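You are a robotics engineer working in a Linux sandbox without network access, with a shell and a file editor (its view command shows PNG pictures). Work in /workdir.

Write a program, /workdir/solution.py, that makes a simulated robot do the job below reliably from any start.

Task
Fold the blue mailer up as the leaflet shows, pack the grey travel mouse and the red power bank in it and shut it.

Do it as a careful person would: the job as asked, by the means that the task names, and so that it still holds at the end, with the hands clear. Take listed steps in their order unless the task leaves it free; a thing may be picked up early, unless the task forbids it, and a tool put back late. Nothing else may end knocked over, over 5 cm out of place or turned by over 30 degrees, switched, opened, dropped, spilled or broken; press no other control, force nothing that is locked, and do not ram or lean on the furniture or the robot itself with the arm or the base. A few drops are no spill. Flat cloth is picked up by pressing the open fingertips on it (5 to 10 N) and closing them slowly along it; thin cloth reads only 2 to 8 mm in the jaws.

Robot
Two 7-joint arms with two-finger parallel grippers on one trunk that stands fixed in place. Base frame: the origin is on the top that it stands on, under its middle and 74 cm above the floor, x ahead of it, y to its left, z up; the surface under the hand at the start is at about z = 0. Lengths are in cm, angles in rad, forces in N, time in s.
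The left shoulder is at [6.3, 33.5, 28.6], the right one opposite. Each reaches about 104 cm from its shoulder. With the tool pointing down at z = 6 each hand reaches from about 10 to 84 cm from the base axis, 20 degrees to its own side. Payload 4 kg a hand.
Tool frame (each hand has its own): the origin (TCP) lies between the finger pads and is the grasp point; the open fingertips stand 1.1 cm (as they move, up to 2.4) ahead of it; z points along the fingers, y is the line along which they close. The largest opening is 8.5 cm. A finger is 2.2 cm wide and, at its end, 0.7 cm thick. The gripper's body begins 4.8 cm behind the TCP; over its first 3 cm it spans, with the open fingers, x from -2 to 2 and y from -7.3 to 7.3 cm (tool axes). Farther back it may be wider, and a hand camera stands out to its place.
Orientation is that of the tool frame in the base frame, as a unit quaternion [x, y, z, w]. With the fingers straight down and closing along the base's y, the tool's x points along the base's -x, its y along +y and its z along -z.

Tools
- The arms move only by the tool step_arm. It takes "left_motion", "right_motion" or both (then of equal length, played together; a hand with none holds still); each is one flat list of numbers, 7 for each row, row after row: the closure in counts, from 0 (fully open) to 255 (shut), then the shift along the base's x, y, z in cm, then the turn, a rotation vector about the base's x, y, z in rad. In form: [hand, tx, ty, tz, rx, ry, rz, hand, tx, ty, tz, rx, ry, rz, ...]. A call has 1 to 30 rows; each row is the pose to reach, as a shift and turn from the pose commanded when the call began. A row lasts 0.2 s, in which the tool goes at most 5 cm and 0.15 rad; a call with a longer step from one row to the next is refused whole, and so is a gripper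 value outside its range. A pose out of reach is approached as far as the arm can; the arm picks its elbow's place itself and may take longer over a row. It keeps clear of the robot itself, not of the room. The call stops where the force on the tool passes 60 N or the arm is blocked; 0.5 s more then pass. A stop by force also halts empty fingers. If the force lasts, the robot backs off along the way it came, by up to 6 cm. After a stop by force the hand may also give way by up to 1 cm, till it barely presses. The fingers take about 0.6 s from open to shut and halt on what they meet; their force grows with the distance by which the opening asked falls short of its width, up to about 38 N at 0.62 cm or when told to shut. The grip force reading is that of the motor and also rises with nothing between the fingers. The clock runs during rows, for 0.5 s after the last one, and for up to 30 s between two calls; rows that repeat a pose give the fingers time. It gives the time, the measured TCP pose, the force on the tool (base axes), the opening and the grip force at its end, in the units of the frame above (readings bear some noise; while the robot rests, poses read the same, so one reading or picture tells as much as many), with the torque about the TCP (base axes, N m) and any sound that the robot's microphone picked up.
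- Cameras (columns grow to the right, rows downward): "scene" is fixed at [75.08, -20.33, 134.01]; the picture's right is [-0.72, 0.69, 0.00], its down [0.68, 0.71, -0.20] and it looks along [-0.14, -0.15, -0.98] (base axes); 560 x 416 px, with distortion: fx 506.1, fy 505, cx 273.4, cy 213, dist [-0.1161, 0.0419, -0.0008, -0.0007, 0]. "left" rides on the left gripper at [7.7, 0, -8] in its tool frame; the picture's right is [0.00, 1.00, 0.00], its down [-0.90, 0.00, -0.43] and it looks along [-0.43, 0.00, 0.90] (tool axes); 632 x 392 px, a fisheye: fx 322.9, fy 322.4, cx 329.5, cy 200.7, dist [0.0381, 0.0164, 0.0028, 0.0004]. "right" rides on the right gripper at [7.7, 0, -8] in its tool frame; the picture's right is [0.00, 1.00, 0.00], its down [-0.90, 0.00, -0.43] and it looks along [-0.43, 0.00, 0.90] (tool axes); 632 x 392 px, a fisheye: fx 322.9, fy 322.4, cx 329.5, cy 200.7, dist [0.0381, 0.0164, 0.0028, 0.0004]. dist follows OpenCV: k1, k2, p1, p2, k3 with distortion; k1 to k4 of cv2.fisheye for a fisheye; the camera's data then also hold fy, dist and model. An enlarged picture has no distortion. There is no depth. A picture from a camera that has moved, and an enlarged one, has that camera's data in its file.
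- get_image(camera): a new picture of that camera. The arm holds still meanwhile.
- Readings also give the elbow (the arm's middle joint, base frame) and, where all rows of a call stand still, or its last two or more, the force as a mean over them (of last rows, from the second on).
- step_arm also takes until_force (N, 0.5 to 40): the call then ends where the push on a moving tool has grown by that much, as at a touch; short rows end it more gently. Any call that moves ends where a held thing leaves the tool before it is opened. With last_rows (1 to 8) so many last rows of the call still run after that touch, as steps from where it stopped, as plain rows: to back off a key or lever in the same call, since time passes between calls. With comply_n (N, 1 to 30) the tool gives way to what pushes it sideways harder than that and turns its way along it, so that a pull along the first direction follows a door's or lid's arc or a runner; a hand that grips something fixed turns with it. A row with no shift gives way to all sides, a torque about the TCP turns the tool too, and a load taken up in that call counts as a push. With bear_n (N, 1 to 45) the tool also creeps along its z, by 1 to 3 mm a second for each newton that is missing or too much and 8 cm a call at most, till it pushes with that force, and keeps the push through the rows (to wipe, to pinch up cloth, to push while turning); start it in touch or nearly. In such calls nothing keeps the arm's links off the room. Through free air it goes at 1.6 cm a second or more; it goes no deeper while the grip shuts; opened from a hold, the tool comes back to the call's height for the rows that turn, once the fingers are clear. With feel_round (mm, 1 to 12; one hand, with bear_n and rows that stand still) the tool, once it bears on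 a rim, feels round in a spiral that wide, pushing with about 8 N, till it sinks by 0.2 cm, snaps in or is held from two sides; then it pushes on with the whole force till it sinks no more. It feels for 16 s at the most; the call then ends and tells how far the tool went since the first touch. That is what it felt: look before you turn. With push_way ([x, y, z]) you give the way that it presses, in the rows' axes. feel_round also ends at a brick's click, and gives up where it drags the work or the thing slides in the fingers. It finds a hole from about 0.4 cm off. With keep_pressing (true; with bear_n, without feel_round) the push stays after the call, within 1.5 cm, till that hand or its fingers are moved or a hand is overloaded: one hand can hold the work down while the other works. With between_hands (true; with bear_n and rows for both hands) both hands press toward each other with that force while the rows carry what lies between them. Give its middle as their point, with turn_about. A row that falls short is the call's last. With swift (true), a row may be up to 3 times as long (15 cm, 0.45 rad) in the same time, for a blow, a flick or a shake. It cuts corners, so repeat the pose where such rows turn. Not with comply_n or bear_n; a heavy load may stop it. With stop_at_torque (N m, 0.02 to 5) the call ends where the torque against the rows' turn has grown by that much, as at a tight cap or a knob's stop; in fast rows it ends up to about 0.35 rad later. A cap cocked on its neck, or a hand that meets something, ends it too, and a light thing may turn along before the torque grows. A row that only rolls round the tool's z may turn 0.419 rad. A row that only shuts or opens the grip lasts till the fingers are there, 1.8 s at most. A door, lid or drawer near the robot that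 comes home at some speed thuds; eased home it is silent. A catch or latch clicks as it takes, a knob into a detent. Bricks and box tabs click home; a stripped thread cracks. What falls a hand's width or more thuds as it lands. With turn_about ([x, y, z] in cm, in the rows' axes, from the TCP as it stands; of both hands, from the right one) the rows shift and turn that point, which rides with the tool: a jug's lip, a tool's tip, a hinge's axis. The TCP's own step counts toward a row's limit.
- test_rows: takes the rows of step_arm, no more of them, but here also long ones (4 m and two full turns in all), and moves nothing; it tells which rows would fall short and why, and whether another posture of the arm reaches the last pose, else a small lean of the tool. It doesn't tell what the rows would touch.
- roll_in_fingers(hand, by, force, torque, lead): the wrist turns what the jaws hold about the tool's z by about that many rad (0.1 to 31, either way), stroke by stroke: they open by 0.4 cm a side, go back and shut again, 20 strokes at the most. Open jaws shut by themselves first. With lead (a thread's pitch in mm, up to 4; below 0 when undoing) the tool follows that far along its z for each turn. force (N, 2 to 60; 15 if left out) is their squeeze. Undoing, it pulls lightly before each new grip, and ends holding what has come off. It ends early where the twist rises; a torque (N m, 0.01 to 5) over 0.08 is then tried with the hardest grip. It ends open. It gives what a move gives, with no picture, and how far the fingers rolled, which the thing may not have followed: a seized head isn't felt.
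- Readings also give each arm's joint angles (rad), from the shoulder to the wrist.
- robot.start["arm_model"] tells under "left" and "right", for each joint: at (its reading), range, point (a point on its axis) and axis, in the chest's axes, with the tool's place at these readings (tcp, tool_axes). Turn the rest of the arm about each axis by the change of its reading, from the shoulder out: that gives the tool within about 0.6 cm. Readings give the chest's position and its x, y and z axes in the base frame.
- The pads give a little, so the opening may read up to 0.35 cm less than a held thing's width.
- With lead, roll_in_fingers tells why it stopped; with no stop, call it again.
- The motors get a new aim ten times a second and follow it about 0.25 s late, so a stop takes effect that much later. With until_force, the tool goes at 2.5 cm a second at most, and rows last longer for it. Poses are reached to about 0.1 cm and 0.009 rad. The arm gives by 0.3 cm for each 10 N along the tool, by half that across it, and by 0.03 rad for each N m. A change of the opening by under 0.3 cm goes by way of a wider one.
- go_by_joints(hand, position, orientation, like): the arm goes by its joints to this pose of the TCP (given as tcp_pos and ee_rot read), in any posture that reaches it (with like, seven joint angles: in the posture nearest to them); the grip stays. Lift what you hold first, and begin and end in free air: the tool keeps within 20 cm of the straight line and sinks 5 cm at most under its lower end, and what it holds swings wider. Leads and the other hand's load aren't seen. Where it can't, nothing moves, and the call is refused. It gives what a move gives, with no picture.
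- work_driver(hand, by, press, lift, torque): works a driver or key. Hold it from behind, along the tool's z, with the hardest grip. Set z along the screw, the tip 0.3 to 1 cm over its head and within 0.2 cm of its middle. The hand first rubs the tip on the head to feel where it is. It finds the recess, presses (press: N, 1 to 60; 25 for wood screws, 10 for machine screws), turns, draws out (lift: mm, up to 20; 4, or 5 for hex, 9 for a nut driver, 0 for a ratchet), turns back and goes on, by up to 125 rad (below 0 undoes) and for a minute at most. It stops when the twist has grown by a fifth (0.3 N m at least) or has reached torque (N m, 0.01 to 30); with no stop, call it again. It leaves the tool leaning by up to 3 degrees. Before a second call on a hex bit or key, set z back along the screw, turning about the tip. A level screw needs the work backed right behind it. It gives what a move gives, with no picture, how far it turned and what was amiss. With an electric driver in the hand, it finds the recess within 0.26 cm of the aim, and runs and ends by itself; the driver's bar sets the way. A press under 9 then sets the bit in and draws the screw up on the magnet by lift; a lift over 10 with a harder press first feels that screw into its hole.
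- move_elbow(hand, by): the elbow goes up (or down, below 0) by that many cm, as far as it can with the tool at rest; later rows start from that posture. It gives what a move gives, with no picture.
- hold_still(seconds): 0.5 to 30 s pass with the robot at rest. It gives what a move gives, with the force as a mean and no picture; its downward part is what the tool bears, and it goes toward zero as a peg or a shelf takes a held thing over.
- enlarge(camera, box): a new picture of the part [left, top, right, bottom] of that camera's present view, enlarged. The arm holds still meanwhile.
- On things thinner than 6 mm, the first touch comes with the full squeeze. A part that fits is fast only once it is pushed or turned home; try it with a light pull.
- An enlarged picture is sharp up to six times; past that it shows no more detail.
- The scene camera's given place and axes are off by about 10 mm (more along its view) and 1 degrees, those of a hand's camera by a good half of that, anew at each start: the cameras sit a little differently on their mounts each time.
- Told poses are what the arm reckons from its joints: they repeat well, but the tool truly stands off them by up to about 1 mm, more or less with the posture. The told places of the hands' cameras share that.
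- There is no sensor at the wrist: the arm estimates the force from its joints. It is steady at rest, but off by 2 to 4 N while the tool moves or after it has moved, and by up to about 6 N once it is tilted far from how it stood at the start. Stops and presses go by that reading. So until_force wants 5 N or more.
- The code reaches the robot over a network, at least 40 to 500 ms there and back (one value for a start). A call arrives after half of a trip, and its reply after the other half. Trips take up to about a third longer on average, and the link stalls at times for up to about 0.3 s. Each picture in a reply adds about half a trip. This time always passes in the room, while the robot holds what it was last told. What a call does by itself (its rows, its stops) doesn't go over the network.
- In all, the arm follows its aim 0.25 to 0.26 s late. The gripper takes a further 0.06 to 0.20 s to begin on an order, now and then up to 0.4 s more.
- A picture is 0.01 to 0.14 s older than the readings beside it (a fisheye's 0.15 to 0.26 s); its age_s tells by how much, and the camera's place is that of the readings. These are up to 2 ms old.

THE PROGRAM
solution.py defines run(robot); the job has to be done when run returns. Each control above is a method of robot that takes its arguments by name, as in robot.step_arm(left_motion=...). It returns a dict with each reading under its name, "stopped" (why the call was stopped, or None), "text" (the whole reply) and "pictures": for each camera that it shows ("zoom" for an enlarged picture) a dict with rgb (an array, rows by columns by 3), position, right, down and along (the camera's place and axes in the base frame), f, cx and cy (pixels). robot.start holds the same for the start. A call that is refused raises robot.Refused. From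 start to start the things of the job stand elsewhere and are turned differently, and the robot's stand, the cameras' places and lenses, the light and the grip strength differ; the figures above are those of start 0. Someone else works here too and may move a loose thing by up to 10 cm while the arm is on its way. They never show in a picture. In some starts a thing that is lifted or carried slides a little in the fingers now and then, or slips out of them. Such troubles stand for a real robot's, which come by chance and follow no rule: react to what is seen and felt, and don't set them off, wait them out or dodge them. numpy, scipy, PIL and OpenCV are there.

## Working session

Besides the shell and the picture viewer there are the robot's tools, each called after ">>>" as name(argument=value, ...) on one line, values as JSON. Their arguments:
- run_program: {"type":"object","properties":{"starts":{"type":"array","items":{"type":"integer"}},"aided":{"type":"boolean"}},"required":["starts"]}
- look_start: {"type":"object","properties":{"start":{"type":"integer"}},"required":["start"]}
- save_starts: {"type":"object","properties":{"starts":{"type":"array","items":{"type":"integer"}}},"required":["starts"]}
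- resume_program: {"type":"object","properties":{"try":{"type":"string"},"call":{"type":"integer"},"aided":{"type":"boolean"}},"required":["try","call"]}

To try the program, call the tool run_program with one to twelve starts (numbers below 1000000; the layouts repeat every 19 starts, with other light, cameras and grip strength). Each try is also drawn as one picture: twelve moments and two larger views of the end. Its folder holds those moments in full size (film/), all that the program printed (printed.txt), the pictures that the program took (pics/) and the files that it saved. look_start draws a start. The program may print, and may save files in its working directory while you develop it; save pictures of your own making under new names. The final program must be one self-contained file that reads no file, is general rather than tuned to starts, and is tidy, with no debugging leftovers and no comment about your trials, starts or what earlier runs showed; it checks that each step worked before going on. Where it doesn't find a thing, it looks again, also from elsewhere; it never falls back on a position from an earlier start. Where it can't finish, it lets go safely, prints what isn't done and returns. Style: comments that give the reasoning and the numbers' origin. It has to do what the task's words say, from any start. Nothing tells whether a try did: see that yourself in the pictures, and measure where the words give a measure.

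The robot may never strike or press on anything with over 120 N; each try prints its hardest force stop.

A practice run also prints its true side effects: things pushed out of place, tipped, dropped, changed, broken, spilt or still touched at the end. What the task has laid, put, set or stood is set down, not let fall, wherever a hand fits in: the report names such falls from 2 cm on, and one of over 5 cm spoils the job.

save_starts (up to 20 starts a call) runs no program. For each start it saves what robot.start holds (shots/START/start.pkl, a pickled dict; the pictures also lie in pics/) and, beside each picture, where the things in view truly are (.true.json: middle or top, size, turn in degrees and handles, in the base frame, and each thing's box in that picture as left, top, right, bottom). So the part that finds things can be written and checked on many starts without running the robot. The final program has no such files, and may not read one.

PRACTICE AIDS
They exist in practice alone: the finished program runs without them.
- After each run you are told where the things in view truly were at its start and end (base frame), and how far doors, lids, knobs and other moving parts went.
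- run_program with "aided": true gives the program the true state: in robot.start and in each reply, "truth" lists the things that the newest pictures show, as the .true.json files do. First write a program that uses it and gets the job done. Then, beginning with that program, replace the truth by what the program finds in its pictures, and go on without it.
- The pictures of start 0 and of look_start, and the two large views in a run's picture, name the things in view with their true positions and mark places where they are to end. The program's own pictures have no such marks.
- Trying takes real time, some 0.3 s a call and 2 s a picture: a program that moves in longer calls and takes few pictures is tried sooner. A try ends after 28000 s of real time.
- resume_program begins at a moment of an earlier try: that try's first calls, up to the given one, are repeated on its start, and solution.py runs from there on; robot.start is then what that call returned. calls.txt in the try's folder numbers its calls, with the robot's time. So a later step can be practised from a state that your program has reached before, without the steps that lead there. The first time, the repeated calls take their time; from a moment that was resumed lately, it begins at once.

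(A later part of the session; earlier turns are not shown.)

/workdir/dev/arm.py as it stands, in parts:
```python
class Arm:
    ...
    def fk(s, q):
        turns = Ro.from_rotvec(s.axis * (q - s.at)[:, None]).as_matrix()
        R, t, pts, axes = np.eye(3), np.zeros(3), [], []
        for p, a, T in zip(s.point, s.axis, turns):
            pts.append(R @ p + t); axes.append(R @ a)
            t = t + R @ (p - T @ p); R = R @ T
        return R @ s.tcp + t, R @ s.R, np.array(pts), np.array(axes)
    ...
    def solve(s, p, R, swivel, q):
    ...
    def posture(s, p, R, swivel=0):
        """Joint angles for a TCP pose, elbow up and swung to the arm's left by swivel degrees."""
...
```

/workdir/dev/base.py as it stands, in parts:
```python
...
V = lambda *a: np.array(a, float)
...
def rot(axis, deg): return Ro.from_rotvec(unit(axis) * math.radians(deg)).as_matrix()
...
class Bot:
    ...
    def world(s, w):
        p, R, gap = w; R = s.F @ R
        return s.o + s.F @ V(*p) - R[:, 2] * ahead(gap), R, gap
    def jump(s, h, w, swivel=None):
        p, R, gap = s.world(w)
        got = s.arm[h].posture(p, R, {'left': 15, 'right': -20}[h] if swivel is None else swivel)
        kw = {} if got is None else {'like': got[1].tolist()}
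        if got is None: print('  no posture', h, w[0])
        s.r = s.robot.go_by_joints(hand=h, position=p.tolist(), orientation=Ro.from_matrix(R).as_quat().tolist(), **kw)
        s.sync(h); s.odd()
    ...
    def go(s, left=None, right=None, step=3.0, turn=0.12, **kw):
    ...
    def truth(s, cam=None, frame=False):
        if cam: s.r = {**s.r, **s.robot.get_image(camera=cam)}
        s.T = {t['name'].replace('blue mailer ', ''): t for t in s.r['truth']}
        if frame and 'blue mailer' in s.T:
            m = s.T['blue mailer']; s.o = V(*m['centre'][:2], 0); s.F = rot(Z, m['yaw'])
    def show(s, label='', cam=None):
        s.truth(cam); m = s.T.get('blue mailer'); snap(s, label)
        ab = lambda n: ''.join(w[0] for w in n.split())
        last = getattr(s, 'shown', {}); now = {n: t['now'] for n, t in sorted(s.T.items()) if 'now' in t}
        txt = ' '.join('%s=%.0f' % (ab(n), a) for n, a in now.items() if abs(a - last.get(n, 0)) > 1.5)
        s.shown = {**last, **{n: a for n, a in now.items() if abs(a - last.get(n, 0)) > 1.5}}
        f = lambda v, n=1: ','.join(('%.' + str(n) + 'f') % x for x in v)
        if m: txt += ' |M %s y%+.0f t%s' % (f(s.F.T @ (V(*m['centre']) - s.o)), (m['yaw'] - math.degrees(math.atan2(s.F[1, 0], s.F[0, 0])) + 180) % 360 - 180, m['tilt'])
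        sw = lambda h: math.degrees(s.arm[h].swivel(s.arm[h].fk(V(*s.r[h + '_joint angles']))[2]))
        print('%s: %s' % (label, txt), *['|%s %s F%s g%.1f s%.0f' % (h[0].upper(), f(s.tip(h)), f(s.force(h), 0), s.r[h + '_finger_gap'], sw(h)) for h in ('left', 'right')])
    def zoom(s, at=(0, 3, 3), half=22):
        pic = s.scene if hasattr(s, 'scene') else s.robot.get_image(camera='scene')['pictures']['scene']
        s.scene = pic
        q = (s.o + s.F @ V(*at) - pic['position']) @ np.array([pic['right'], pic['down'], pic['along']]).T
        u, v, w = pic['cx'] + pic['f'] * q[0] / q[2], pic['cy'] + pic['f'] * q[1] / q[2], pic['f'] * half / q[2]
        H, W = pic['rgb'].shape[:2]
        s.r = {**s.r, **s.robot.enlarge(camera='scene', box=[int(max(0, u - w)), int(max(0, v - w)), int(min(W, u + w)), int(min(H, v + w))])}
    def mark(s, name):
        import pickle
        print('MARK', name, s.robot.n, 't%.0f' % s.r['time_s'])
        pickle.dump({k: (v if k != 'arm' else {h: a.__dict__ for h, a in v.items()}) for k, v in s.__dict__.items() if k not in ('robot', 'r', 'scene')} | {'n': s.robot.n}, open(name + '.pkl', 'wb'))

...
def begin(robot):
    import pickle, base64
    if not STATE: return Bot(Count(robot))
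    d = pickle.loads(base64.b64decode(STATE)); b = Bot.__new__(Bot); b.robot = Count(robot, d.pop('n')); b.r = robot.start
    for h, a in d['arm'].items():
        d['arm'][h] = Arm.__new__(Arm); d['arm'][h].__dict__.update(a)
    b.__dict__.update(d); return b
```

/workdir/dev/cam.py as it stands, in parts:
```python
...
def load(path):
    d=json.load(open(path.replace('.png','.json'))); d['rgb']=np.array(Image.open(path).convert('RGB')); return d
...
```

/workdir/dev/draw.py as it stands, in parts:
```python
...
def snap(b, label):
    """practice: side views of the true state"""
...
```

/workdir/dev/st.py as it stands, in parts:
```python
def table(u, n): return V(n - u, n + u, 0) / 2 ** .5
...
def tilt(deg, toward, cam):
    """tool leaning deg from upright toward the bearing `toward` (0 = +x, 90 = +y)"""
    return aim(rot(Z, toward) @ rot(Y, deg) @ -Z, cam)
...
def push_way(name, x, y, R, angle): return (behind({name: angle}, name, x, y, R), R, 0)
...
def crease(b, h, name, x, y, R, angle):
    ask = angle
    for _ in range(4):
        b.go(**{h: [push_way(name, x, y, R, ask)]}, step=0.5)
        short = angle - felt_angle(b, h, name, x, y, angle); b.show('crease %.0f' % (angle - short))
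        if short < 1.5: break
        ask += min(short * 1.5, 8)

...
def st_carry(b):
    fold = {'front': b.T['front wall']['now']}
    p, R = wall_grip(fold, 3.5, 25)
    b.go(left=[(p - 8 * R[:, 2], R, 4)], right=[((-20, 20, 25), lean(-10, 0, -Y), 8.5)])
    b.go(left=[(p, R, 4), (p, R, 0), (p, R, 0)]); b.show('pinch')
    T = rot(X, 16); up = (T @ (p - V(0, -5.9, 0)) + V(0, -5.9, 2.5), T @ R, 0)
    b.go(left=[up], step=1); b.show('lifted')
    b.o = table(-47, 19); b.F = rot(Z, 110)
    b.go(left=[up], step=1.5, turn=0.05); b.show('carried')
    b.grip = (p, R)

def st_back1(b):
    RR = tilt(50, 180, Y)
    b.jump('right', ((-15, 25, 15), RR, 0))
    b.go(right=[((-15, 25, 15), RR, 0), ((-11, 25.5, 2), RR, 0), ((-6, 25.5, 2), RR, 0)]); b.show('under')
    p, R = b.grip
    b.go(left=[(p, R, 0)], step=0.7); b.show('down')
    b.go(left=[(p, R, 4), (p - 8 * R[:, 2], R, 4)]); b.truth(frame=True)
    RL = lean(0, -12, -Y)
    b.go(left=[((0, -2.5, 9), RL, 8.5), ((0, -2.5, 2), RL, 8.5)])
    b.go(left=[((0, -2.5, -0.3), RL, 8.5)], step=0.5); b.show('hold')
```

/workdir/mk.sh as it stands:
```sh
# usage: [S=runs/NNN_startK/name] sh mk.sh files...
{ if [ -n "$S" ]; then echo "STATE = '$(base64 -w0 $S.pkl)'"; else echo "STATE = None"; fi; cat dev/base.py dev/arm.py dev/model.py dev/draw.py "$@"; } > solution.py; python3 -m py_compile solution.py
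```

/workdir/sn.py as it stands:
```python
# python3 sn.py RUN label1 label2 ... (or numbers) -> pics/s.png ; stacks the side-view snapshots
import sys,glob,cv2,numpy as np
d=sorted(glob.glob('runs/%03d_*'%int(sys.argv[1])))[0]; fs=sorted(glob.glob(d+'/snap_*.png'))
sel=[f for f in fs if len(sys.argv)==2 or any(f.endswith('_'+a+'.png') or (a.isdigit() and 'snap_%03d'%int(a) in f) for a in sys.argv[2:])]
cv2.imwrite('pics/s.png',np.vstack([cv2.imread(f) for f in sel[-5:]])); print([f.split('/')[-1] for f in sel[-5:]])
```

>>> resume_program(try="019_start17", call=25, aided=true)

```text
start 17: the program ran to its end; ended at 70 s after 14 calls; force stops 0; side effects: lost box front is still touched; picture: runs/020_start17/film.png
truly, at the start (base frame, cm): blue mailer middle [49.7, -31.3, 0.2], turned 147.0 degrees; grey travel mouse middle [61.4, -70.6, 1.1], turned 25.0 degrees; blue mailer inside top [49.4, -31.7, 0.3], turned 147.0 degrees; red power bank middle [27.0, -33.6, 0.9], turned 0.0 degrees; leaflet middle [36.2, -74.2, 13.3], turned 137.0 degrees; blue mailer right front ear middle [44.3, -17.3, 0.2], turned to -0.0 degrees (shut 90.0, open 0.0); blue mailer left lid wing middle [49.2, -52.5, 0.2], turned to 0.0 degrees (shut 90.0, open 0.0); blue mailer front wall middle [54.6, -23.8, 0.2], turned to 0.0 degrees (shut 90.0, open 0.0); blue mailer tuck flap middle [35.3, -53.6, 0.2], turned to -0.0 degrees (shut 90.0, open 0.0); blue mailer lid middle [39.9, -46.4, 0.2], turned to -0.0 degrees (shut 90.0, open 0.0); blue mailer left back ear middle [55.0, -45.4, 0.2], turned to 0.0 degrees (shut 90.0, open 0.0); blue mailer right outer wall middle [38.7, -24.3, 0.2], turned to -0.0 degrees (shut 90.0, open 0.0); blue mailer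 right wall top middle [35.8, -22.4, 0.2], turned to 0.0 degrees (shut 90.0, open 0.0); blue mailer right inner wall middle [32.9, -20.6, 0.2], turned to 0.0 degrees (shut 90.0, open 0.0); blue mailer back wall middle [44.8, -39.0, 0.2], turned to -0.0 degrees (shut 90.0, open 0.0); blue mailer left front ear middle [64.7, -30.4, 0.2], turned to -0.0 degrees (shut 90.0, open 0.0)
truly, at the end (base frame, cm): blue mailer middle [46.7, -19.8, 0.2], turned 110.0 degrees; grey travel mouse middle [61.4, -70.6, 1.1], turned 25.0 degrees; blue mailer inside top [46.3, -20.0, 0.3], turned 110.0 degrees; red power bank middle [16.3, -31.9, 0.9], turned 20.0 degrees; blue mailer front wall middle [52.6, -17.7, 3.3], turned to 82.9 degrees (shut 90.0, open 0.0); blue mailer right front ear middle [49.0, -6.2, 3.1], turned to -13.0 degrees (shut 90.0, open 0.0); blue mailer right outer wall middle [42.2, -7.6, 0.2], turned to 0.1 degrees (shut 90.0, open 0.0); blue mailer right wall top middle [41.0, -4.4, 0.2], turned to 0.0 degrees (shut 90.0, open 0.0); blue mailer left front ear middle [57.3, -28.8, 3.1], turned to -13.0 degrees (shut 90.0, open 0.0); blue mailer back wall middle [38.2, -23.0, 0.2], turned to -0.0 degrees (shut 90.0, open 0.0); blue mailer right inner wall middle [39.8, -1.1, 0.2], turned to 0.0 degrees (shut 90.0, open 0.0); blue mailer right back ear middle [34.1, -11.5, 0.2], turned to 0.1 degrees (shut 90.0, open 0.0); blue mailer left outer wall middle [51.2, -32.0, 0.2], turned to 0.1 degrees (shut 90.0, open 0.0); blue mailer left wall top middle [52.4, -35.3, 0.2], turned to 0.0 degrees (shut 90.0, open 0.0); blue mailer left back ear middle [42.5, -34.3, 0.2], turned to 0.1 degrees (shut 90.0, open 0.0); blue mailer lid middle [29.8, -26.0, 0.2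], turned to 0.0 degrees (shut 90.0, open 0.0)
truly, parts that move: blue mailer right front ear turns from 90 (shut) to 0 (open) degrees: -0 at the start, -31.1 to -0 on the way, -13 at the end; blue mailer left lid wing turns from 90 (shut) to 0 (open) degrees: 0 at the start, 0 to 0 on the way, 0 at the end; blue mailer front wall turns from 90 (shut) to 0 (open) degrees: 0 at the start, 0 to 148.2 on the way, 82.9 at the end; blue mailer tuck flap turns from 90 (shut) to 0 (open) degrees: -0 at the start, -0.1 to -0 on the way, -0.1 at the end; blue mailer lid turns from 90 (shut) to 0 (open) degrees: -0 at the start, -0.1 to 0.9 on the way, 0 at the end; blue mailer left back ear turns from 90 (shut) to 0 (open) degrees: 0 at the start, 0 to 0.1 on the way, 0.1 at the end; blue mailer right outer wall turns from 90 (shut) to 0 (open) degrees: -0 at the start, -0 to 1.2 on the way, 0.1 at the end; blue mailer right wall top turns from 90 (shut) to 0 (open) degrees: 0 at the start, 0 to 0 on the way, 0 at the end
lift 16 6: fw=57 |M 0.0,-0.3,5.1 y+0 t10 |L 3.5,-7.3,9.2 F-1,-4,-3 g0.3 s3 |R -33.8,-0.9,24.9 F0,0,0 g8.5 s-35
{'right inner wall': 5.2, 'back wall': 3.6, 'left outer wall': 5.1, 'left inner wall': 5.1} {'back wall': 0.1, 'left outer wall': 0.1}
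lift 25 6: fw=48 |M 0.0,-0.3,5.1 y+0 t10 |L 3.5,-7.7,8.9 F0,-4,2 g0.3 s4 |R -33.8,-0.8,24.9 F1,0,1 g8.5 s-35
{'right inner wall': 5.1, 'back wall': 3.5, 'left outer wall': 5.1, 'left inner wall': 5.1} {'back wall': 0.1, 'left outer wall': 0.1}
lift 32 6: fw=42 |M 0.0,-0.3,5.1 y+0 t10 |L 3.4,-8.1,8.7 F-1,-4,-0 g0.3 s5 |R -33.8,-0.8,24.9 F-0,1,0 g8.5 s-35
{'right inner wall': 5.1, 'back wall': 3.6, 'left outer wall': 5.2, 'left inner wall': 5.2} {'back wall': -0.2, 'left outer wall': 0.1}
lift 40 6: fw=39 |M 0.0,-0.3,5.6 y+0 t4 |L 3.5,-8.5,8.3 F-1,-3,3 g0.3 s7 |R -33.8,-0.8,24.9 F-0,1,1 g8.5 s-35
{'right inner wall': 5.7, 'back wall': 5.0, 'left outer wall': 5.6, 'left inner wall': 5.6} {'back wall': -0.3, 'left outer wall': 0.1}
lift 25 6: fw=48 |M 0.0,-0.3,5.1 y+0 t10 |L 3.5,-7.8,8.9 F-1,-3,-0 g0.3 s4 |R -33.8,-0.8,24.9 F-1,1,0 g8.5 s-35
{'right inner wall': 5.2, 'back wall': 3.6, 'left outer wall': 5.1, 'left inner wall': 5.1} {'back wall': -0.2, 'left outer wall': 0.1}
lift 0 3: fw=77 |M -0.0,-0.0,2.6 y+0 t6 |L 3.5,-6.3,6.5 F-1,-2,1 g0.3 s-1 |R -33.8,-0.8,24.9 F-1,1,1 g8.5 s-35
{'back wall': 1.7, 'right inner wall': 2.6, 'left outer wall': 2.6, 'lid': 1.0} {'back wall': 0.9, 'left outer wall': 0.1, 'lid': 0.9}
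lift 0 0: fw=83 |M -0.0,-0.0,0.2 y+0 t0 |L 3.5,-6.3,3.5 F-0,-3,2 g0.3 s1 |R -33.8,-0.9,24.9 F-1,1,0 g8.5 s-35
{'back wall': 0.2, 'right inner wall': 0.2, 'left outer wall': 0.2, 'lid': 0.2} {'back wall': -0.0, 'left outer wall': 0.1, 'lid': 0.0}
```

```bash
cd /workdir
python3 - <<'EOF'
s=open('dev/st.py').read()
s=s[:s.index('def st_back1')]
s=s.replace("T = rot(X, 16); up = (T @ (p - V(0, -5.9, 0)) + V(0, -5.9, 2.5), T @ R, 0)","T = rot(X, 55); up = (T @ (p - V(0, -5.9, 0)) + V(0, -5.9, 2.5), T @ R, 0)")
s+='''
def turned(p, R, ang, h):
    T = rot(X, ang); return (T @ (p - V(0, -5.9, 0)) + V(0, -5.9, h), T @ R, 0)

def st_back1(b):
    RR = tilt(50, 180, -Y); p, R = b.grip
    b.go(left=[turned(p, R, 55, 2.5)], step=1); b.show('tilted', 'scene')
    b.jump('right', ((-18, 25, 15), RR, 0))
    b.go(right=[((-18, 25, 15), RR, 0), ((-11, 25.5, 1.5), RR, 0), ((-6.5, 25.5, 1.5), RR, 0)]); b.show('under')
    b.go(left=[turned(p, R, a, h) for a, h in ((45, 1.5), (30, 0.7), (15, 0.3), (0, 0))], step=0.7); b.show('down')
    b.go(left=[(p, R, 4), (p - 8 * R[:, 2], R, 4)]); b.truth(frame=True)
    RL = tilt(45, 0, -X)
    b.go(left=[((18, -5, 14), RL, 8.5), ((18, 0, 3), RL, 8.5)])
    b.go(left=[((18, 0, -0.1), RL, 8.5)], step=0.5); b.show('hold')

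def st_back2(b):
    RR = tilt(50, 180, -Y)
    b.go(right=[push_way('back', -7, 25.5, RR, a) for a in range(15, 61, 15)], step=1.5); b.show('b60')
    b.go(right=[push_way('back', -7, 25.5, RR, a) for a in range(75, 106, 15)], step=1.5); b.show('b105')
    R2 = tilt(35, 130, rot(Z, 220) @ X)
    b.go(right=[push_way('back', -5, 25.5, R2, 108), push_way('back', 0, 11, R2, 112)], step=1.5); b.show('slid')
    b.go(right=[push_way('back', 0, 11, R2, a) for a in (125, 140)], step=0.7); b.show('b140')
    crease(b, 'right', 'back', 0, 11, R2, 149)
    b.go(right=[push_way('back', 0, 11, R2, a) for a in (140, 120, 100, 80)] + [((-4, 15, 8), R2, 0)], step=1.5); b.show('rel')
    b.go(left=[((22, 0, 12), tilt(45, 0, -X), 8.5)]); b.show('free', 'scene')
'''
open('dev/st.py','w').write(s)
EOF
cat > dev/e.py <<'EOF'
def run(robot):
    b = begin(robot)
    st_back1(b); b.mark('hold'); st_back2(b); b.mark('back')
    b.zoom(half=25)
EOF
S=runs/019_start17/carried sh mk.sh dev/st.py dev/e.py
```

```text
(no output)
```

>>> resume_program(try="019_start17", call=25, aided=true)

```text
start 17: the program ran to its end; ended at 98 s after 18 calls; force stops 0; side effects: none; picture: runs/021_start17/film.png
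truly, at the start (base frame, cm): blue mailer middle [49.7, -31.3, 0.2], turned 147.0 degrees; grey travel mouse middle [61.4, -70.6, 1.1], turned 25.0 degrees; blue mailer inside top [49.4, -31.7, 0.3], turned 147.0 degrees; red power bank middle [27.0, -33.6, 0.9], turned 0.0 degrees; leaflet middle [36.2, -74.2, 13.3], turned 137.0 degrees; blue mailer right front ear middle [44.3, -17.3, 0.2], turned to -0.0 degrees (shut 90.0, open 0.0); blue mailer left lid wing middle [49.2, -52.5, 0.2], turned to 0.0 degrees (shut 90.0, open 0.0); blue mailer front wall middle [54.6, -23.8, 0.2], turned to 0.0 degrees (shut 90.0, open 0.0); blue mailer tuck flap middle [35.3, -53.6, 0.2], turned to -0.0 degrees (shut 90.0, open 0.0); blue mailer lid middle [39.9, -46.4, 0.2], turned to -0.0 degrees (shut 90.0, open 0.0); blue mailer left back ear middle [55.0, -45.4, 0.2], turned to 0.0 degrees (shut 90.0, open 0.0); blue mailer right outer wall middle [38.7, -24.3, 0.2], turned to -0.0 degrees (shut 90.0, open 0.0); blue mailer right wall top middle [35.8, -22.4, 0.2], turned to 0.0 degrees (shut 90.0, open 0.0); blue mailer right inner wall middle [32.9, -20.6, 0.2], turned to 0.0 degrees (shut 90.0, open 0.0); blue mailer back wall middle [44.8, -39.0, 0.2], turned to -0.0 degrees (shut 90.0, open 0.0); blue mailer left front ear middle [64.7, -30.4, 0.2], turned to -0.0 degrees (shut 90.0, open 0.0)
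truly, at the end (base frame, cm): blue mailer middle [47.0, -19.6, 0.2], turned 110.0 degrees; grey travel mouse middle [61.4, -70.6, 1.1], turned 25.0 degrees; blue mailer inside top [46.6, -19.7, 0.3], turned 110.0 degrees; red power bank middle [16.4, -31.9, 0.9], turned 20.0 degrees; blue mailer lid middle [31.9, -25.0, 6.7], turned to -0.2 degrees (shut 90.0, open 0.0); blue mailer back wall middle [38.9, -22.5, 1.9], turned to 33.0 degrees (shut 90.0, open 0.0); blue mailer left lid wing middle [35.6, -35.4, 6.8], turned to 0.7 degrees (shut 90.0, open 0.0); blue mailer left back ear middle [43.1, -33.8, 1.8], turned to 0.0 degrees (shut 90.0, open 0.0); blue mailer tuck flap middle [25.2, -27.4, 11.3], turned to -0.1 degrees (shut 90.0, open 0.0); blue mailer right inner wall middle [40.3, -0.8, 0.2], turned to 0.6 degrees (shut 90.0, open 0.0); blue mailer right lid wing middle [28.1, -14.6, 6.7], turned to 0.0 degrees (shut 90.0, open 0.0); blue mailer right wall top middle [41.4, -4.1, 0.2], turned to -0.7 degrees (shut 90.0, open 0.0); blue mailer right back ear middle [35.0, -11.0, 1.8], turned to 0.0 degrees (shut 90.0, open 0.0); blue mailer right outer wall middle [42.6, -7.3, 0.2], turned to 0.1 degrees (shut 90.0, open 0.0); blue mailer right front ear middle [49.7, -5.8, 2.9], turned to -13.0 degrees (shut 90.0, open 0.0); blue mailer left outer wall middle [51.4, -31.8, 0.2], turned to 0.4 degrees (shut 90.0, open 0.0)
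truly, parts that move: blue mailer right front ear turns from 90 (shut) to 0 (open) degrees: -0 at the start, -13 to -0 on the way, -13 at the end; blue mailer left lid wing turns from 90 (shut) to 0 (open) degrees: 0 at the start, 0 to 0.7 on the way, 0.7 at the end; blue mailer front wall turns from 90 (shut) to 0 (open) degrees: 0 at the start, 0 to 88.6 on the way, 75.1 at the end; blue mailer tuck flap turns from 90 (shut) to 0 (open) degrees: -0 at the start, -0.1 to -0 on the way, -0.1 at the end; blue mailer lid turns from 90 (shut) to 0 (open) degrees: -0 at the start, -0.2 to 11.9 on the way, -0.2 at the end; blue mailer left back ear turns from 90 (shut) to 0 (open) degrees: 0 at the start, 0 to 0 on the way, 0 at the end; blue mailer right outer wall turns from 90 (shut) to 0 (open) degrees: -0 at the start, -0.1 to 2.1 on the way, 0.1 at the end; blue mailer right wall top turns from 90 (shut) to 0 (open) degrees: 0 at the start, -0.8 to 3.7 on the way, -0.7 at the end
tilted: fw=38 |M 0.0,-0.3,3.5 y+0 t10 |L 3.5,-9.0,4.1 F0,-3,2 g0.3 s16 |R -33.8,-0.9,24.9 F1,0,1 g8.5 s-35
under: fw=35 |M 0.0,-0.3,3.2 y+0 t7 |L 3.5,-9.1,4.1 F-3,-3,-1 g0.3 s17 |R -6.6,25.5,1.5 F-1,2,0 g0.0 s-22
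down: bw=2 fw=89 |M -0.0,-0.0,0.8 y+0 t6 |L 3.5,-6.4,3.5 F-2,-5,0 g0.3 s1 |R -6.6,25.5,1.5 F-2,2,-1 g0.0 s-22
hold: fw=75 l=2 riw=2 row=2 rwt=2 |M 0.1,-0.0,1.5 y+0 t6 |L 17.9,-0.1,1.0 F4,-4,28 g8.5 s63 |R -7.1,25.4,1.5 F-1,3,-1 g0.0 s-22
MARK hold 33 t78
b60: bw=45 l=12 riw=4 rwt=4 |M 0.2,-0.4,2.5 y+1 t9 |L 17.8,-0.1,1.0 F2,-3,26 g8.5 s63 |R -7.0,16.9,16.5 F-0,5,-2 g0.0 s-22
b105: bw=33 riw=1 row=-0 rwt=-1 |M -0.0,-0.4,0.2 y+1 t0 |L 17.8,-0.1,1.0 F2,-2,26 g8.5 s63 |R -7.0,2.1,19.5 F-1,3,1 g0.0 s-25
slid: l=-0 |M -0.0,-0.4,0.2 y+1 t0 |L 17.8,-0.1,1.0 F2,-3,27 g8.5 s63 |R -0.0,4.9,5.3 F-1,1,1 g0.0 s-44
b140:  |M -0.0,-0.4,0.2 y+1 t0 |L 17.8,-0.1,1.0 F2,-3,26 g8.5 s63 |R -0.1,2.4,3.9 F0,2,0 g0.0 s-44
crease 149:  |M -0.0,-0.4,0.2 y+1 t0 |L 17.8,-0.1,1.0 F2,-3,25 g8.5 s63 |R -0.0,1.9,3.3 F-0,3,0 g0.0 s-44
  >> right hand out of reach, approached as far as the arm can: row 10 (row 10: joint 4 at its end (1 is at the shoulder); short by 0.8 cm and 0.0 rad)
  >> the right upper arm leant on something, up to 67 N
  STOP stopped in row 10 (right hand): the arm was blocked (upper arm on something outside); the commanded pose is now the measured one
rel:  |M -0.0,-0.4,0.2 y+1 t0 |L 17.9,-0.1,1.1 F-1,-2,2 g8.5 s63 |R -2.0,10.1,6.1 F0,0,-1 g0.0 s-70
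free:  |M -0.0,-0.4,0.2 y+1 t0 |L 21.9,-0.1,13.1 F-1,-5,-0 g8.5 s51 |R -1.9,10.1,6.1 F0,0,-1 g0.0 s-70
MARK back 41 t97
```

```bash
cd /workdir && python3 sn.py 21 hold b60 b105 rel
```

```text
['snap_016_hold.png', 'snap_017_b60.png', 'snap_018_b105.png', 'snap_022_rel.png']
```

View /workdir/pics/s.png

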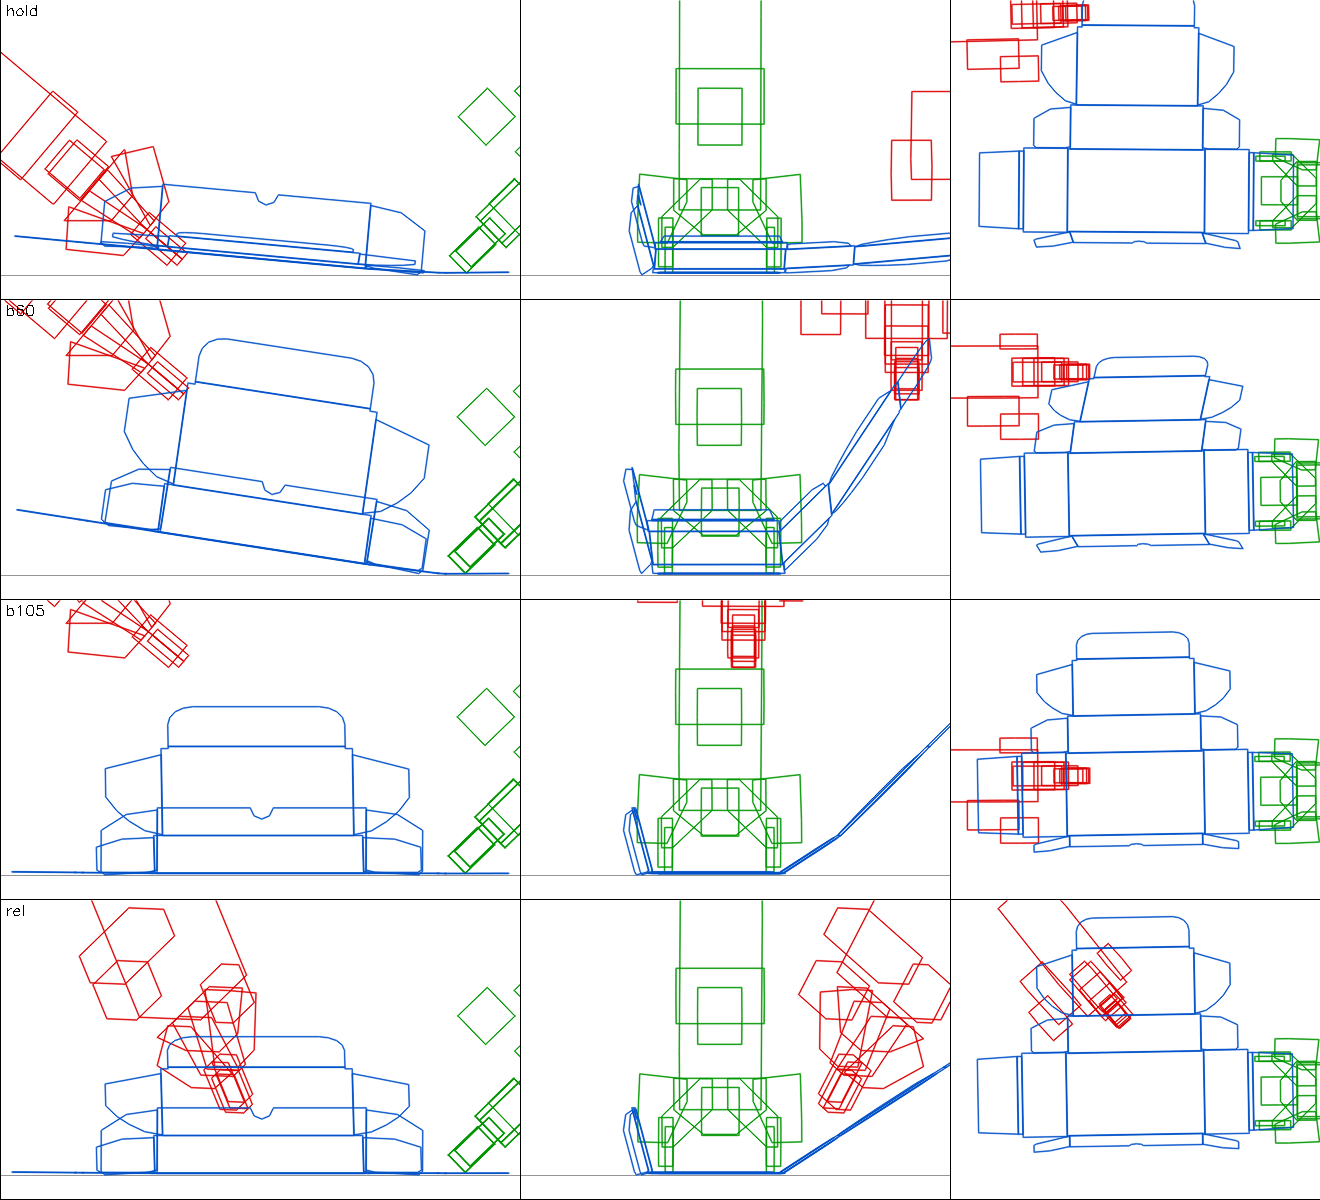

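View /workdir/runs/021_start17/film.png

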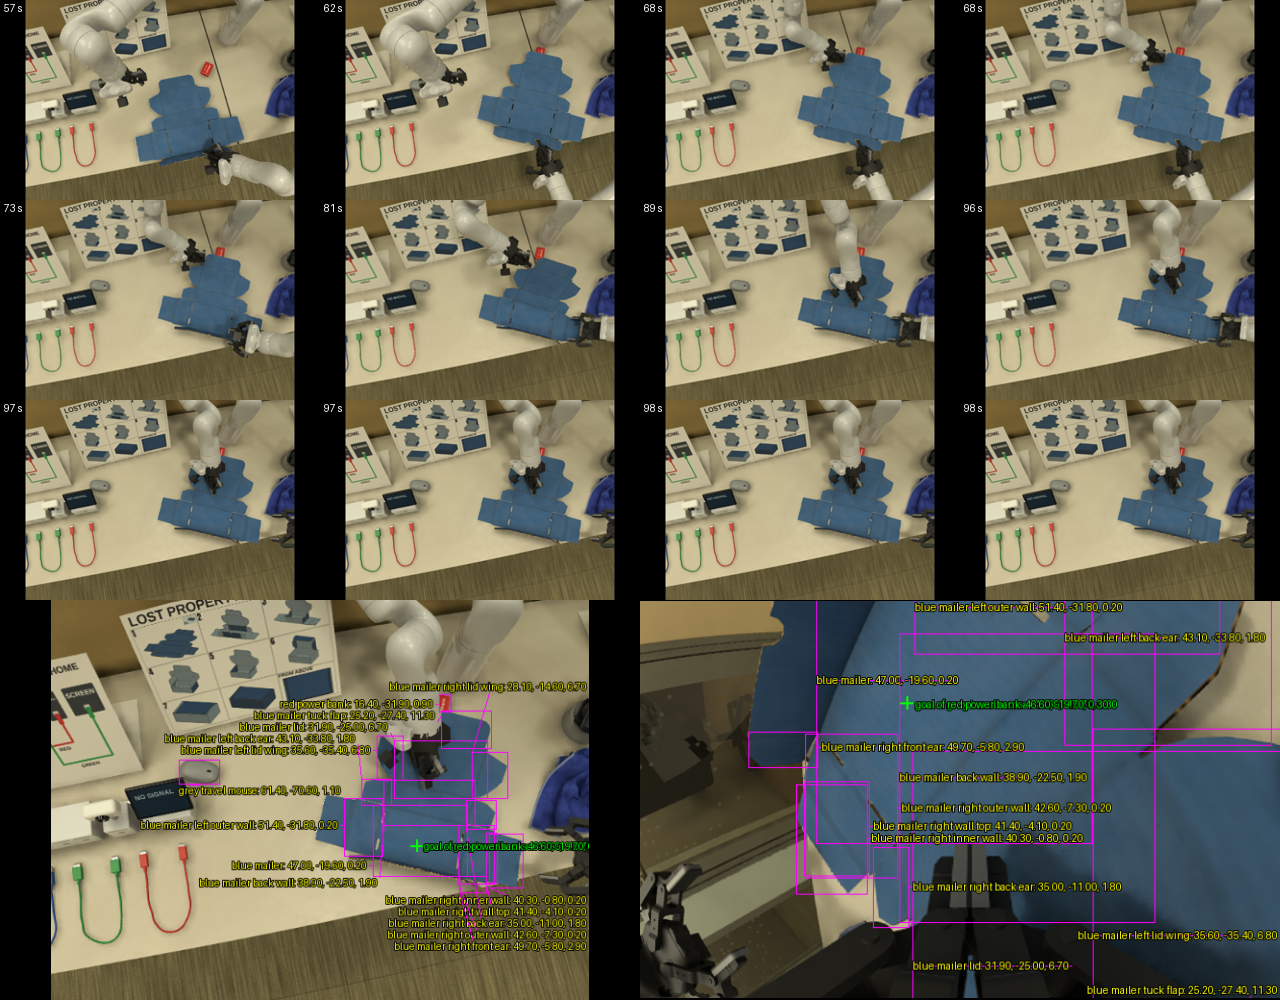

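```bash
cd /workdir
cat > dev/chk.py <<'EOF'
# offline: exec(open('dev/chk.py').read()) ; chk(hand, waypoints, u, n, yaw, swivel)
import pickle, types
STATE=None
for f in ('base','arm','model','draw','st'): exec(open('/workdir/dev/%s.py'%f).read())
START=pickle.load(open('/workdir/shots/17/start.pkl','rb'))
B=Bot(types.SimpleNamespace(start=START))
def un(p): return V((p[1]-p[0])/2**.5,(p[0]+p[1])/2**.5,p[2])
def chk(h,ws,u=-47,n=19,yaw=110,sw=None):
    B.o=table(u,n); B.F=rot(Z,yaw); A=B.arm[h]; q=None
    sw={'left':15,'right':-10}[h] if sw is None else sw
    for w in ws:
        p,R,g=B.world(w)
        if q is None:
            got=A.posture(p,R,sw); q=None if got is None else got[1]
        else: q=A.solve(p,R,sw,q)
        if q is None: print('  no',np.round(w[0],1)); continue
        pts=A.fk(q)[2]
        print(np.round(w[0],1),'q',np.degrees(q).round().astype(int),'d%.0f'%np.linalg.norm(pts[5]-pts[1]),'wrist',un(pts[5]).round().astype(int),'elbow',un(pts[3]).round().astype(int))
EOF
python3 - <<'EOF'
exec(open('/workdir/dev/chk.py').read())
print(np.degrees(B.arm['right'].lim).round().T)
for cam in (Y,-Y,X):
    print(cam)
    R0=tilt(50,180,cam);R1=tilt(72,180,cam);R2=tilt(48,160,cam)
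    chk('right',[((-6,25.5,1.5),R0,0),push_way('back',-5,25,R1,45),push_way('back',-5,25,R1,90),push_way('back',-3,24,R2,120),push_way('back',0,11,R2,125),push_way('back',0,11,R2,149)])
chk('left',[((14,-2.6,1),tilt(50,0,-X),2.5),((3,0,1),tilt(40,0,-X),8.5),((22,0,1),tilt(50,0,-X),8.5)])
EOF
```

```text
[[-175. -126. -175.    2. -175. -117. -175.]
 [ 175.  126.  175.  145.  175.  117.  175.]]
[0. 1. 0.]
[-6.  25.5  1.5] q [ -51   54  -11  120  -17   53 -104] d38 wrist [-65 -17  23] elbow [-61 -23  54]
[-5.  20.4 12.7] q [ -47   56  -11  107  -24   84 -106] d45 wrist [-72 -15  23] elbow [-62 -21  52]
[-5.   7.2 19.2] q [ -34   53  -11   90  -36   96 -121] d52 wrist [-77  -3  30] elbow [-61 -13  54]
[-3.  -2.1 16.4] q [ -27   38  -15  102  -42   63 -125] d47 wrist [-68   2  39] elbow [-52 -12  62]
[0. 4. 5.] q [ -28   48  -12  117  -52   48 -101] d39 wrist [-63  -2  27] elbow [-57 -11  57]
[0.  2.  3.6] q [ -26   50  -12  114  -53   47 -101] d41 wrist [-64   0  26] elbow [-58  -9  56]
[-0. -1. -0.]
[-6.  25.5  1.5] q [-51  54 -11 120 -17  53  76] d38 wrist [-65 -17  23] elbow [-61 -23  54]
[-5.  20.4 12.7] q [-47  56 -11 107 -24  84  74] d45 wrist [-72 -15  23] elbow [-62 -21  52]
[-5.   7.2 19.2] q [-34  53 -11  90 -36  96  59] d52 wrist [-77  -3  30] elbow [-61 -13  54]
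[-3.  -2.1 16.4] q [-27  38 -15 102 -42  63  55] d47 wrist [-68   2  39] elbow [-52 -12  62]
[0. 4. 5.] q [-28  48 -12 117 -52  48  79] d39 wrist [-63  -2  27] elbow [-57 -11  57]
[0.  2.  3.6] q [-26  50 -12 114 -53  48  79] d41 wrist [-64   0  26] elbow [-58  -9  56]
[1. 0. 0.]
[-6.  25.5  1.5] q [-51  54 -11 120 163 -53 -14] d38 wrist [-65 -18  23] elbow [-61 -23  54]
[-5.  20.4 12.7] q [-47  56 -11 107 156 -84 -16] d45 wrist [-72 -15  23] elbow [-62 -21  52]
[-5.   6.8 19.2] q [-34  53 -11  90 143 -96 -31] d53 wrist [-77  -3  30] elbow [-61 -13  54]
[-3.  -2.1 16.4] q [-27  38 -15 102 138 -63 -20] d47 wrist [-68   2  39] elbow [-52 -12  62]
[0.  3.9 5. ] q [-28  48 -12 117 128 -48   4] d39 wrist [-63  -2  27] elbow [-57 -11  57]
[0.  2.1 3.7] q [-26  50 -12 114 127 -48   3] d41 wrist [-64   0  26] elbow [-58  -9  56]
[14.  -2.6  1. ] q [ 14  55 -17 127  35 -42  15] d34 wrist [-12  38  22] elbow [-10  46  53]
[3 0 1] q [ 31  54 -18 106  26 -14   6] d45 wrist [-26  29  26] elbow [-14  36  54]
[22  0  1] q [  8  58 -15 139  35 -53  27] d27 wrist [-5 39 22] elbow [-9 49 51]
```

```bash
cd /workdir && python3 - <<'EOF'
s=open('dev/st.py').read()
s=s[:s.index('def st_back1')]
s+='''
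def st_back1(b):
    RR = tilt(50, 180, -Y); p, R = b.grip
    b.go(left=[turned(p, R, 55, 2.5)], step=1); b.show('tilted', 'scene')
    b.jump('right', ((-18, 25, 15), RR, 0), -10)
    b.go(right=[((-18, 25, 15), RR, 0), ((-11, 25.5, 1.3), RR, 0), ((-5.5, 25.5, 1.3), RR, 0)]); b.show('under')
    b.go(left=[turned(p, R, a, h) for a, h in ((45, 1.5), (30, 0.7), (15, 0.3), (0, 0))], step=0.7); b.show('down')
    b.go(left=[(p, R, 4), (p - 8 * R[:, 2], R, 4)]); b.truth(frame=True)
    RL = tilt(52, 0, -X)
    b.go(left=[((18, -5, 14), RL, 8.5), ((18, 0, 10), RL, 8.5), ((14.7, 0, 4), RL, 8.5)])
    b.go(left=[((14.7, 0, 0.1), RL, 8.5)], step=0.5); b.show('hold')

def st_back2(b):
    R1 = tilt(72, 180, -Y)
    b.go(right=[push_way('back', -5, 25.5, tilt(l, 180, -Y), a) for a, l in ((15, 55), (30, 65), (45, 72), (60, 72))], step=1.5); b.show('b60')
    b.go(right=[push_way('back', -4.5, 25.5, R1, a) for a in range(75, 106, 15)], step=1.5); b.show('b105')
    R2 = tilt(55, 150, rot(Z, 240) @ X)
    b.go(right=[push_way('back', -4, 24, R2, 118), push_way('back', -4, 11, R2, 122)], step=1.5); b.show('slid')
    b.go(right=[push_way('back', -4, 11, R2, a) for a in (130, 140)], step=0.7); b.show('b140')
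    crease(b, 'right', 'back', -4, 11, R2, 149)
    b.go(right=[push_way('back', -4, 11, R2, a) for a in (140, 122)] + [push_way('back', -6, 16, R2, 110), ((-14, 11, 12), R2, 0), ((-22, 9, 14), R2, 0)], step=1.5); b.show('rel')
    b.go(left=[((22, 0, 12), tilt(45, 0, -X), 8.5)]); b.show('free', 'scene')
'''
open('dev/st.py','w').write(s)
s=open('dev/base.py').read()
s=s.replace("""        s.truth(cam); m = s.T.get('blue mailer'); snap(s, label)""","""        s.truth(cam); m = s.T.get('blue mailer'); snap(s, label)
        e = s.r['right_elbow']
        if (e[0] + e[1]) / 2 ** .5 < -26: print('  elbow n', (e[0] + e[1]) / 2 ** .5)""")
open('dev/base.py','w').write(s)
EOF
S=runs/019_start17/carried sh mk.sh dev/st.py dev/e.py
```

```text
(no output)
```

>>> resume_program(try="019_start17", call=25, aided=true)

```text
start 17: the program ran to its end; ended at 99 s after 18 calls; force stops 0; side effects: none; picture: runs/022_start17/film.png
truly, at the start (base frame, cm): blue mailer middle [49.7, -31.3, 0.2], turned 147.0 degrees; grey travel mouse middle [61.4, -70.6, 1.1], turned 25.0 degrees; blue mailer inside top [49.4, -31.7, 0.3], turned 147.0 degrees; red power bank middle [27.0, -33.6, 0.9], turned 0.0 degrees; leaflet middle [36.2, -74.2, 13.3], turned 137.0 degrees; blue mailer right front ear middle [44.3, -17.3, 0.2], turned to -0.0 degrees (shut 90.0, open 0.0); blue mailer left lid wing middle [49.2, -52.5, 0.2], turned to 0.0 degrees (shut 90.0, open 0.0); blue mailer front wall middle [54.6, -23.8, 0.2], turned to 0.0 degrees (shut 90.0, open 0.0); blue mailer tuck flap middle [35.3, -53.6, 0.2], turned to -0.0 degrees (shut 90.0, open 0.0); blue mailer lid middle [39.9, -46.4, 0.2], turned to -0.0 degrees (shut 90.0, open 0.0); blue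 mailer left back ear middle [55.0, -45.4, 0.2], turned to 0.0 degrees (shut 90.0, open 0.0); blue mailer right outer wall middle [38.7, -24.3, 0.2], turned to -0.0 degrees (shut 90.0, open 0.0); blue mailer right wall top middle [35.8, -22.4, 0.2], turned to 0.0 degrees (shut 90.0, open 0.0); blue mailer right inner wall middle [32.9, -20.6, 0.2], turned to 0.0 degrees (shut 90.0, open 0.0); blue mailer back wall middle [44.8, -39.0, 0.2], turned to -0.0 degrees (shut 90.0, open 0.0); blue mailer left front ear middle [64.7, -30.4, 0.2], turned to -0.0 degrees (shut 90.0, open 0.0)
truly, at the end (base frame, cm): blue mailer middle [46.4, -18.6, 0.2], turned 105.0 degrees; grey travel mouse middle [61.4, -70.6, 1.1], turned 25.0 degrees; blue mailer inside top [46.1, -18.7, 0.3], turned 105.0 degrees; red power bank middle [16.4, -31.9, 0.9], turned 20.0 degrees; blue mailer right inner wall middle [41.4, 0.6, 0.2], turned to -0.0 degrees (shut 90.0, open 0.0); blue mailer right wall top middle [42.2, -2.7, 0.2], turned to 0.8 degrees (shut 90.0, open 0.0); blue mailer right outer wall middle [43.1, -6.0, 0.2], turned to -0.0 degrees (shut 90.0, open 0.0); blue mailer right front ear middle [50.4, -5.1, 2.9], turned to -13.0 degrees (shut 90.0, open 0.0); blue mailer right back ear middle [34.7, -9.2, 0.3], turned to 0.1 degrees (shut 90.0, open 0.0); blue mailer left inner wall middle [51.5, -37.9, 0.2], turned to 0.0 degrees (shut 90.0, open 0.0); blue mailer left back ear middle [40.9, -32.6, 0.3], turned to 0.0 degrees (shut 90.0, open 0.0); blue mailer left wall top middle [50.6, -34.6, 0.2], turned to 0.0 degrees (shut 90.0, open 0.0); blue mailer left lid wing middle [31.9, -33.9, 1.0], turned to 0.0 degrees (shut 90.0, open 0.0); blue mailer left outer wall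 middle [49.8, -31.2, 0.2], turned to 0.2 degrees (shut 90.0, open 0.0); blue mailer right lid wing middle [26.2, -12.5, 1.0], turned to 0.0 degrees (shut 90.0, open 0.0); blue mailer left front ear middle [56.5, -28.4, 2.9], turned to -13.0 degrees (shut 90.0, open 0.0)
truly, parts that move: blue mailer right front ear turns from 90 (shut) to 0 (open) degrees: -0 at the start, -13 to -0 on the way, -13 at the end; blue mailer left lid wing turns from 90 (shut) to 0 (open) degrees: 0 at the start, 0 to 0 on the way, 0 at the end; blue mailer front wall turns from 90 (shut) to 0 (open) degrees: 0 at the start, 0 to 89.7 on the way, 75.3 at the end; blue mailer tuck flap turns from 90 (shut) to 0 (open) degrees: -0 at the start, -0.1 to 0.2 on the way, 0.2 at the end; blue mailer lid turns from 90 (shut) to 0 (open) degrees: -0 at the start, -0 to 2.3 on the way, 2.3 at the end; blue mailer left back ear turns from 90 (shut) to 0 (open) degrees: 0 at the start, 0 to 0 on the way, 0 at the end; blue mailer right outer wall turns from 90 (shut) to 0 (open) degrees: -0 at the start, -0.1 to 0.2 on the way, -0 at the end; blue mailer right wall top turns from 90 (shut) to 0 (open) degrees: 0 at the start, 0 to 0.8 on the way, 0.8 at the end
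tilted: fw=38 |M -0.0,-0.3,3.6 y+0 t10 |L 3.5,-9.0,4.0 F-0,-2,0 g0.3 s17 |R -33.8,-0.9,24.9 F1,1,0 g8.5 s-35
under: fw=35 |M 0.4,-0.1,3.2 y-1 t7 |L 3.7,-8.9,4.1 F-2,-2,1 g0.3 s18 |R -5.5,25.5,1.3 F-2,3,0 g0.0 s-14
down: bw=2 fw=90 |M 0.1,-0.1,1.0 y-1 t7 |L 3.5,-6.4,3.6 F-0,-6,0 g0.3 s1 |R -5.5,25.5,1.3 F-2,3,-1 g0.0 s-14
hold: fw=75 l=2 |M 0.4,-0.3,0.2 y-1 t0 |L 14.7,-0.0,1.1 F2,-3,25 g8.5 s70 |R -7.8,24.8,1.3 F-0,2,-1 g0.0 s-14
MARK hold 33 t78
b60:  |M 0.4,-0.3,0.2 y-1 t0 |L 14.7,-0.0,1.1 F2,-3,24 g8.5 s70 |R -5.0,16.9,16.4 F-2,4,-3 g0.0 s-19
b105:  |M 0.4,-0.3,0.2 y-1 t0 |L 14.7,-0.0,1.1 F3,-3,24 g8.5 s70 |R -4.4,2.2,19.4 F-2,3,-1 g0.0 s-23
slid:  |M 0.4,-0.3,0.2 y-1 t0 |L 14.7,-0.0,1.1 F3,-2,24 g8.5 s70 |R -4.0,4.1,5.0 F-1,2,0 g0.0 s-22
b140:  |M 0.4,-0.3,0.2 y-1 t0 |L 14.7,-0.0,1.1 F3,-3,24 g8.5 s70 |R -4.0,2.6,4.2 F-0,2,1 g0.0 s-22
crease 149:  |M 0.4,-0.3,0.2 y-1 t0 |L 14.7,-0.0,1.1 F2,-3,24 g8.5 s70 |R -4.0,2.1,3.7 F-2,3,0 g0.0 s-22
  elbow n -26.870057685088803
rel:  |M 0.4,-0.3,0.2 y-1 t0 |L 14.7,-0.0,1.1 F3,-2,23 g8.5 s70 |R -22.1,9.0,14.0 F0,1,0 g0.0 s-11
  elbow n -26.919555159771857
free:  |M 0.7,-0.3,0.2 y-1 t0 |L 22.0,0.0,12.0 F-2,-3,-0 g8.5 s50 |R -22.0,9.0,13.9 F0,2,-1 g0.0 s-11
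MARK back 41 t98
```

```bash
cd /workdir
python3 - <<'EOF'
s=open('dev/st.py').read()
s=s[:s.index('def st_back1')]
s+='''
def st_back1(b):
    RR = tilt(80, 185, -Y); p, R = b.grip
    b.o = table(-48, 20.5); b.F = rot(Z, 118)
    b.go(left=[turned(p, R, 55, 6.5)], step=1); b.show('tilted', 'scene')
    b.jump('right', ((-16, 25, 15), RR, 0), -10)
    b.go(right=[((-16, 25, 15), RR, 0), ((-12, 25.5, 5.7), RR, 0), ((-5, 25.5, 5.7), RR, 0)]); b.show('under')
    b.go(left=[turned(p, R, a, h) for a, h in ((45, 3), (30, 1.5), (10, 0.5), (-13, 0))], step=0.7); b.show('down')
    p, R, _ = turned(p, R, -13, 0)
    b.go(left=[(p, R, 4), (p - 8 * R[:, 2], R, 4)]); b.show('let go')
    RL = tilt(52, 0, -X)
    b.go(left=[((18, -5, 14), RL, 8.5), ((18, 0, 10), RL, 8.5), ((14.7, 0, 5), RL, 8.5)])
    b.go(left=[((14.7, 0, 0.1), RL, 8.5)], step=0.5); b.show('hold'); b.truth(frame=True)

def st_back2(b):
    R1 = tilt(80, 185, -Y)
    b.go(right=[push_way('back', -5, 25.5, R1, a) for a in (30, 45, 60)], step=1.5); b.show('b60')
    b.go(right=[push_way('back', -4.5, 25.5, tilt(l, 180, -Y), a) for a, l in ((75, 75), (90, 70), (105, 65))], step=1.5); b.show('b105')
    R2 = tilt(55, 150, rot(Z, 240) @ X)
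    b.go(right=[push_way('back', -4, 24, R2, 118), push_way('back', -4, 11, R2, 122)], step=1.5); b.show('slid')
    b.go(right=[push_way('back', -4, 11, R2, a) for a in (130, 140)], step=0.7); b.show('b140')
    crease(b, 'right', 'back', -4, 11, R2, 149)
    b.go(right=[push_way('back', -4, 11, R2, a) for a in (140, 122)] + [push_way('back', -6, 16, R2, 110), ((-14, 11, 12), R2, 0), ((-22, 9, 14), R2, 0)], step=1.5); b.show('rel')
    b.go(left=[((22, 0, 12), tilt(45, 0, -X), 8.5)]); b.show('free', 'scene')
'''
open('dev/st.py','w').write(s)
s=open('dev/base.py').read()
s=s.replace("< -26: print","< -29: print")
open('dev/base.py','w').write(s)
EOF
S=runs/019_start17/carried sh mk.sh dev/st.py dev/e.py
```

```text
(no output)
```

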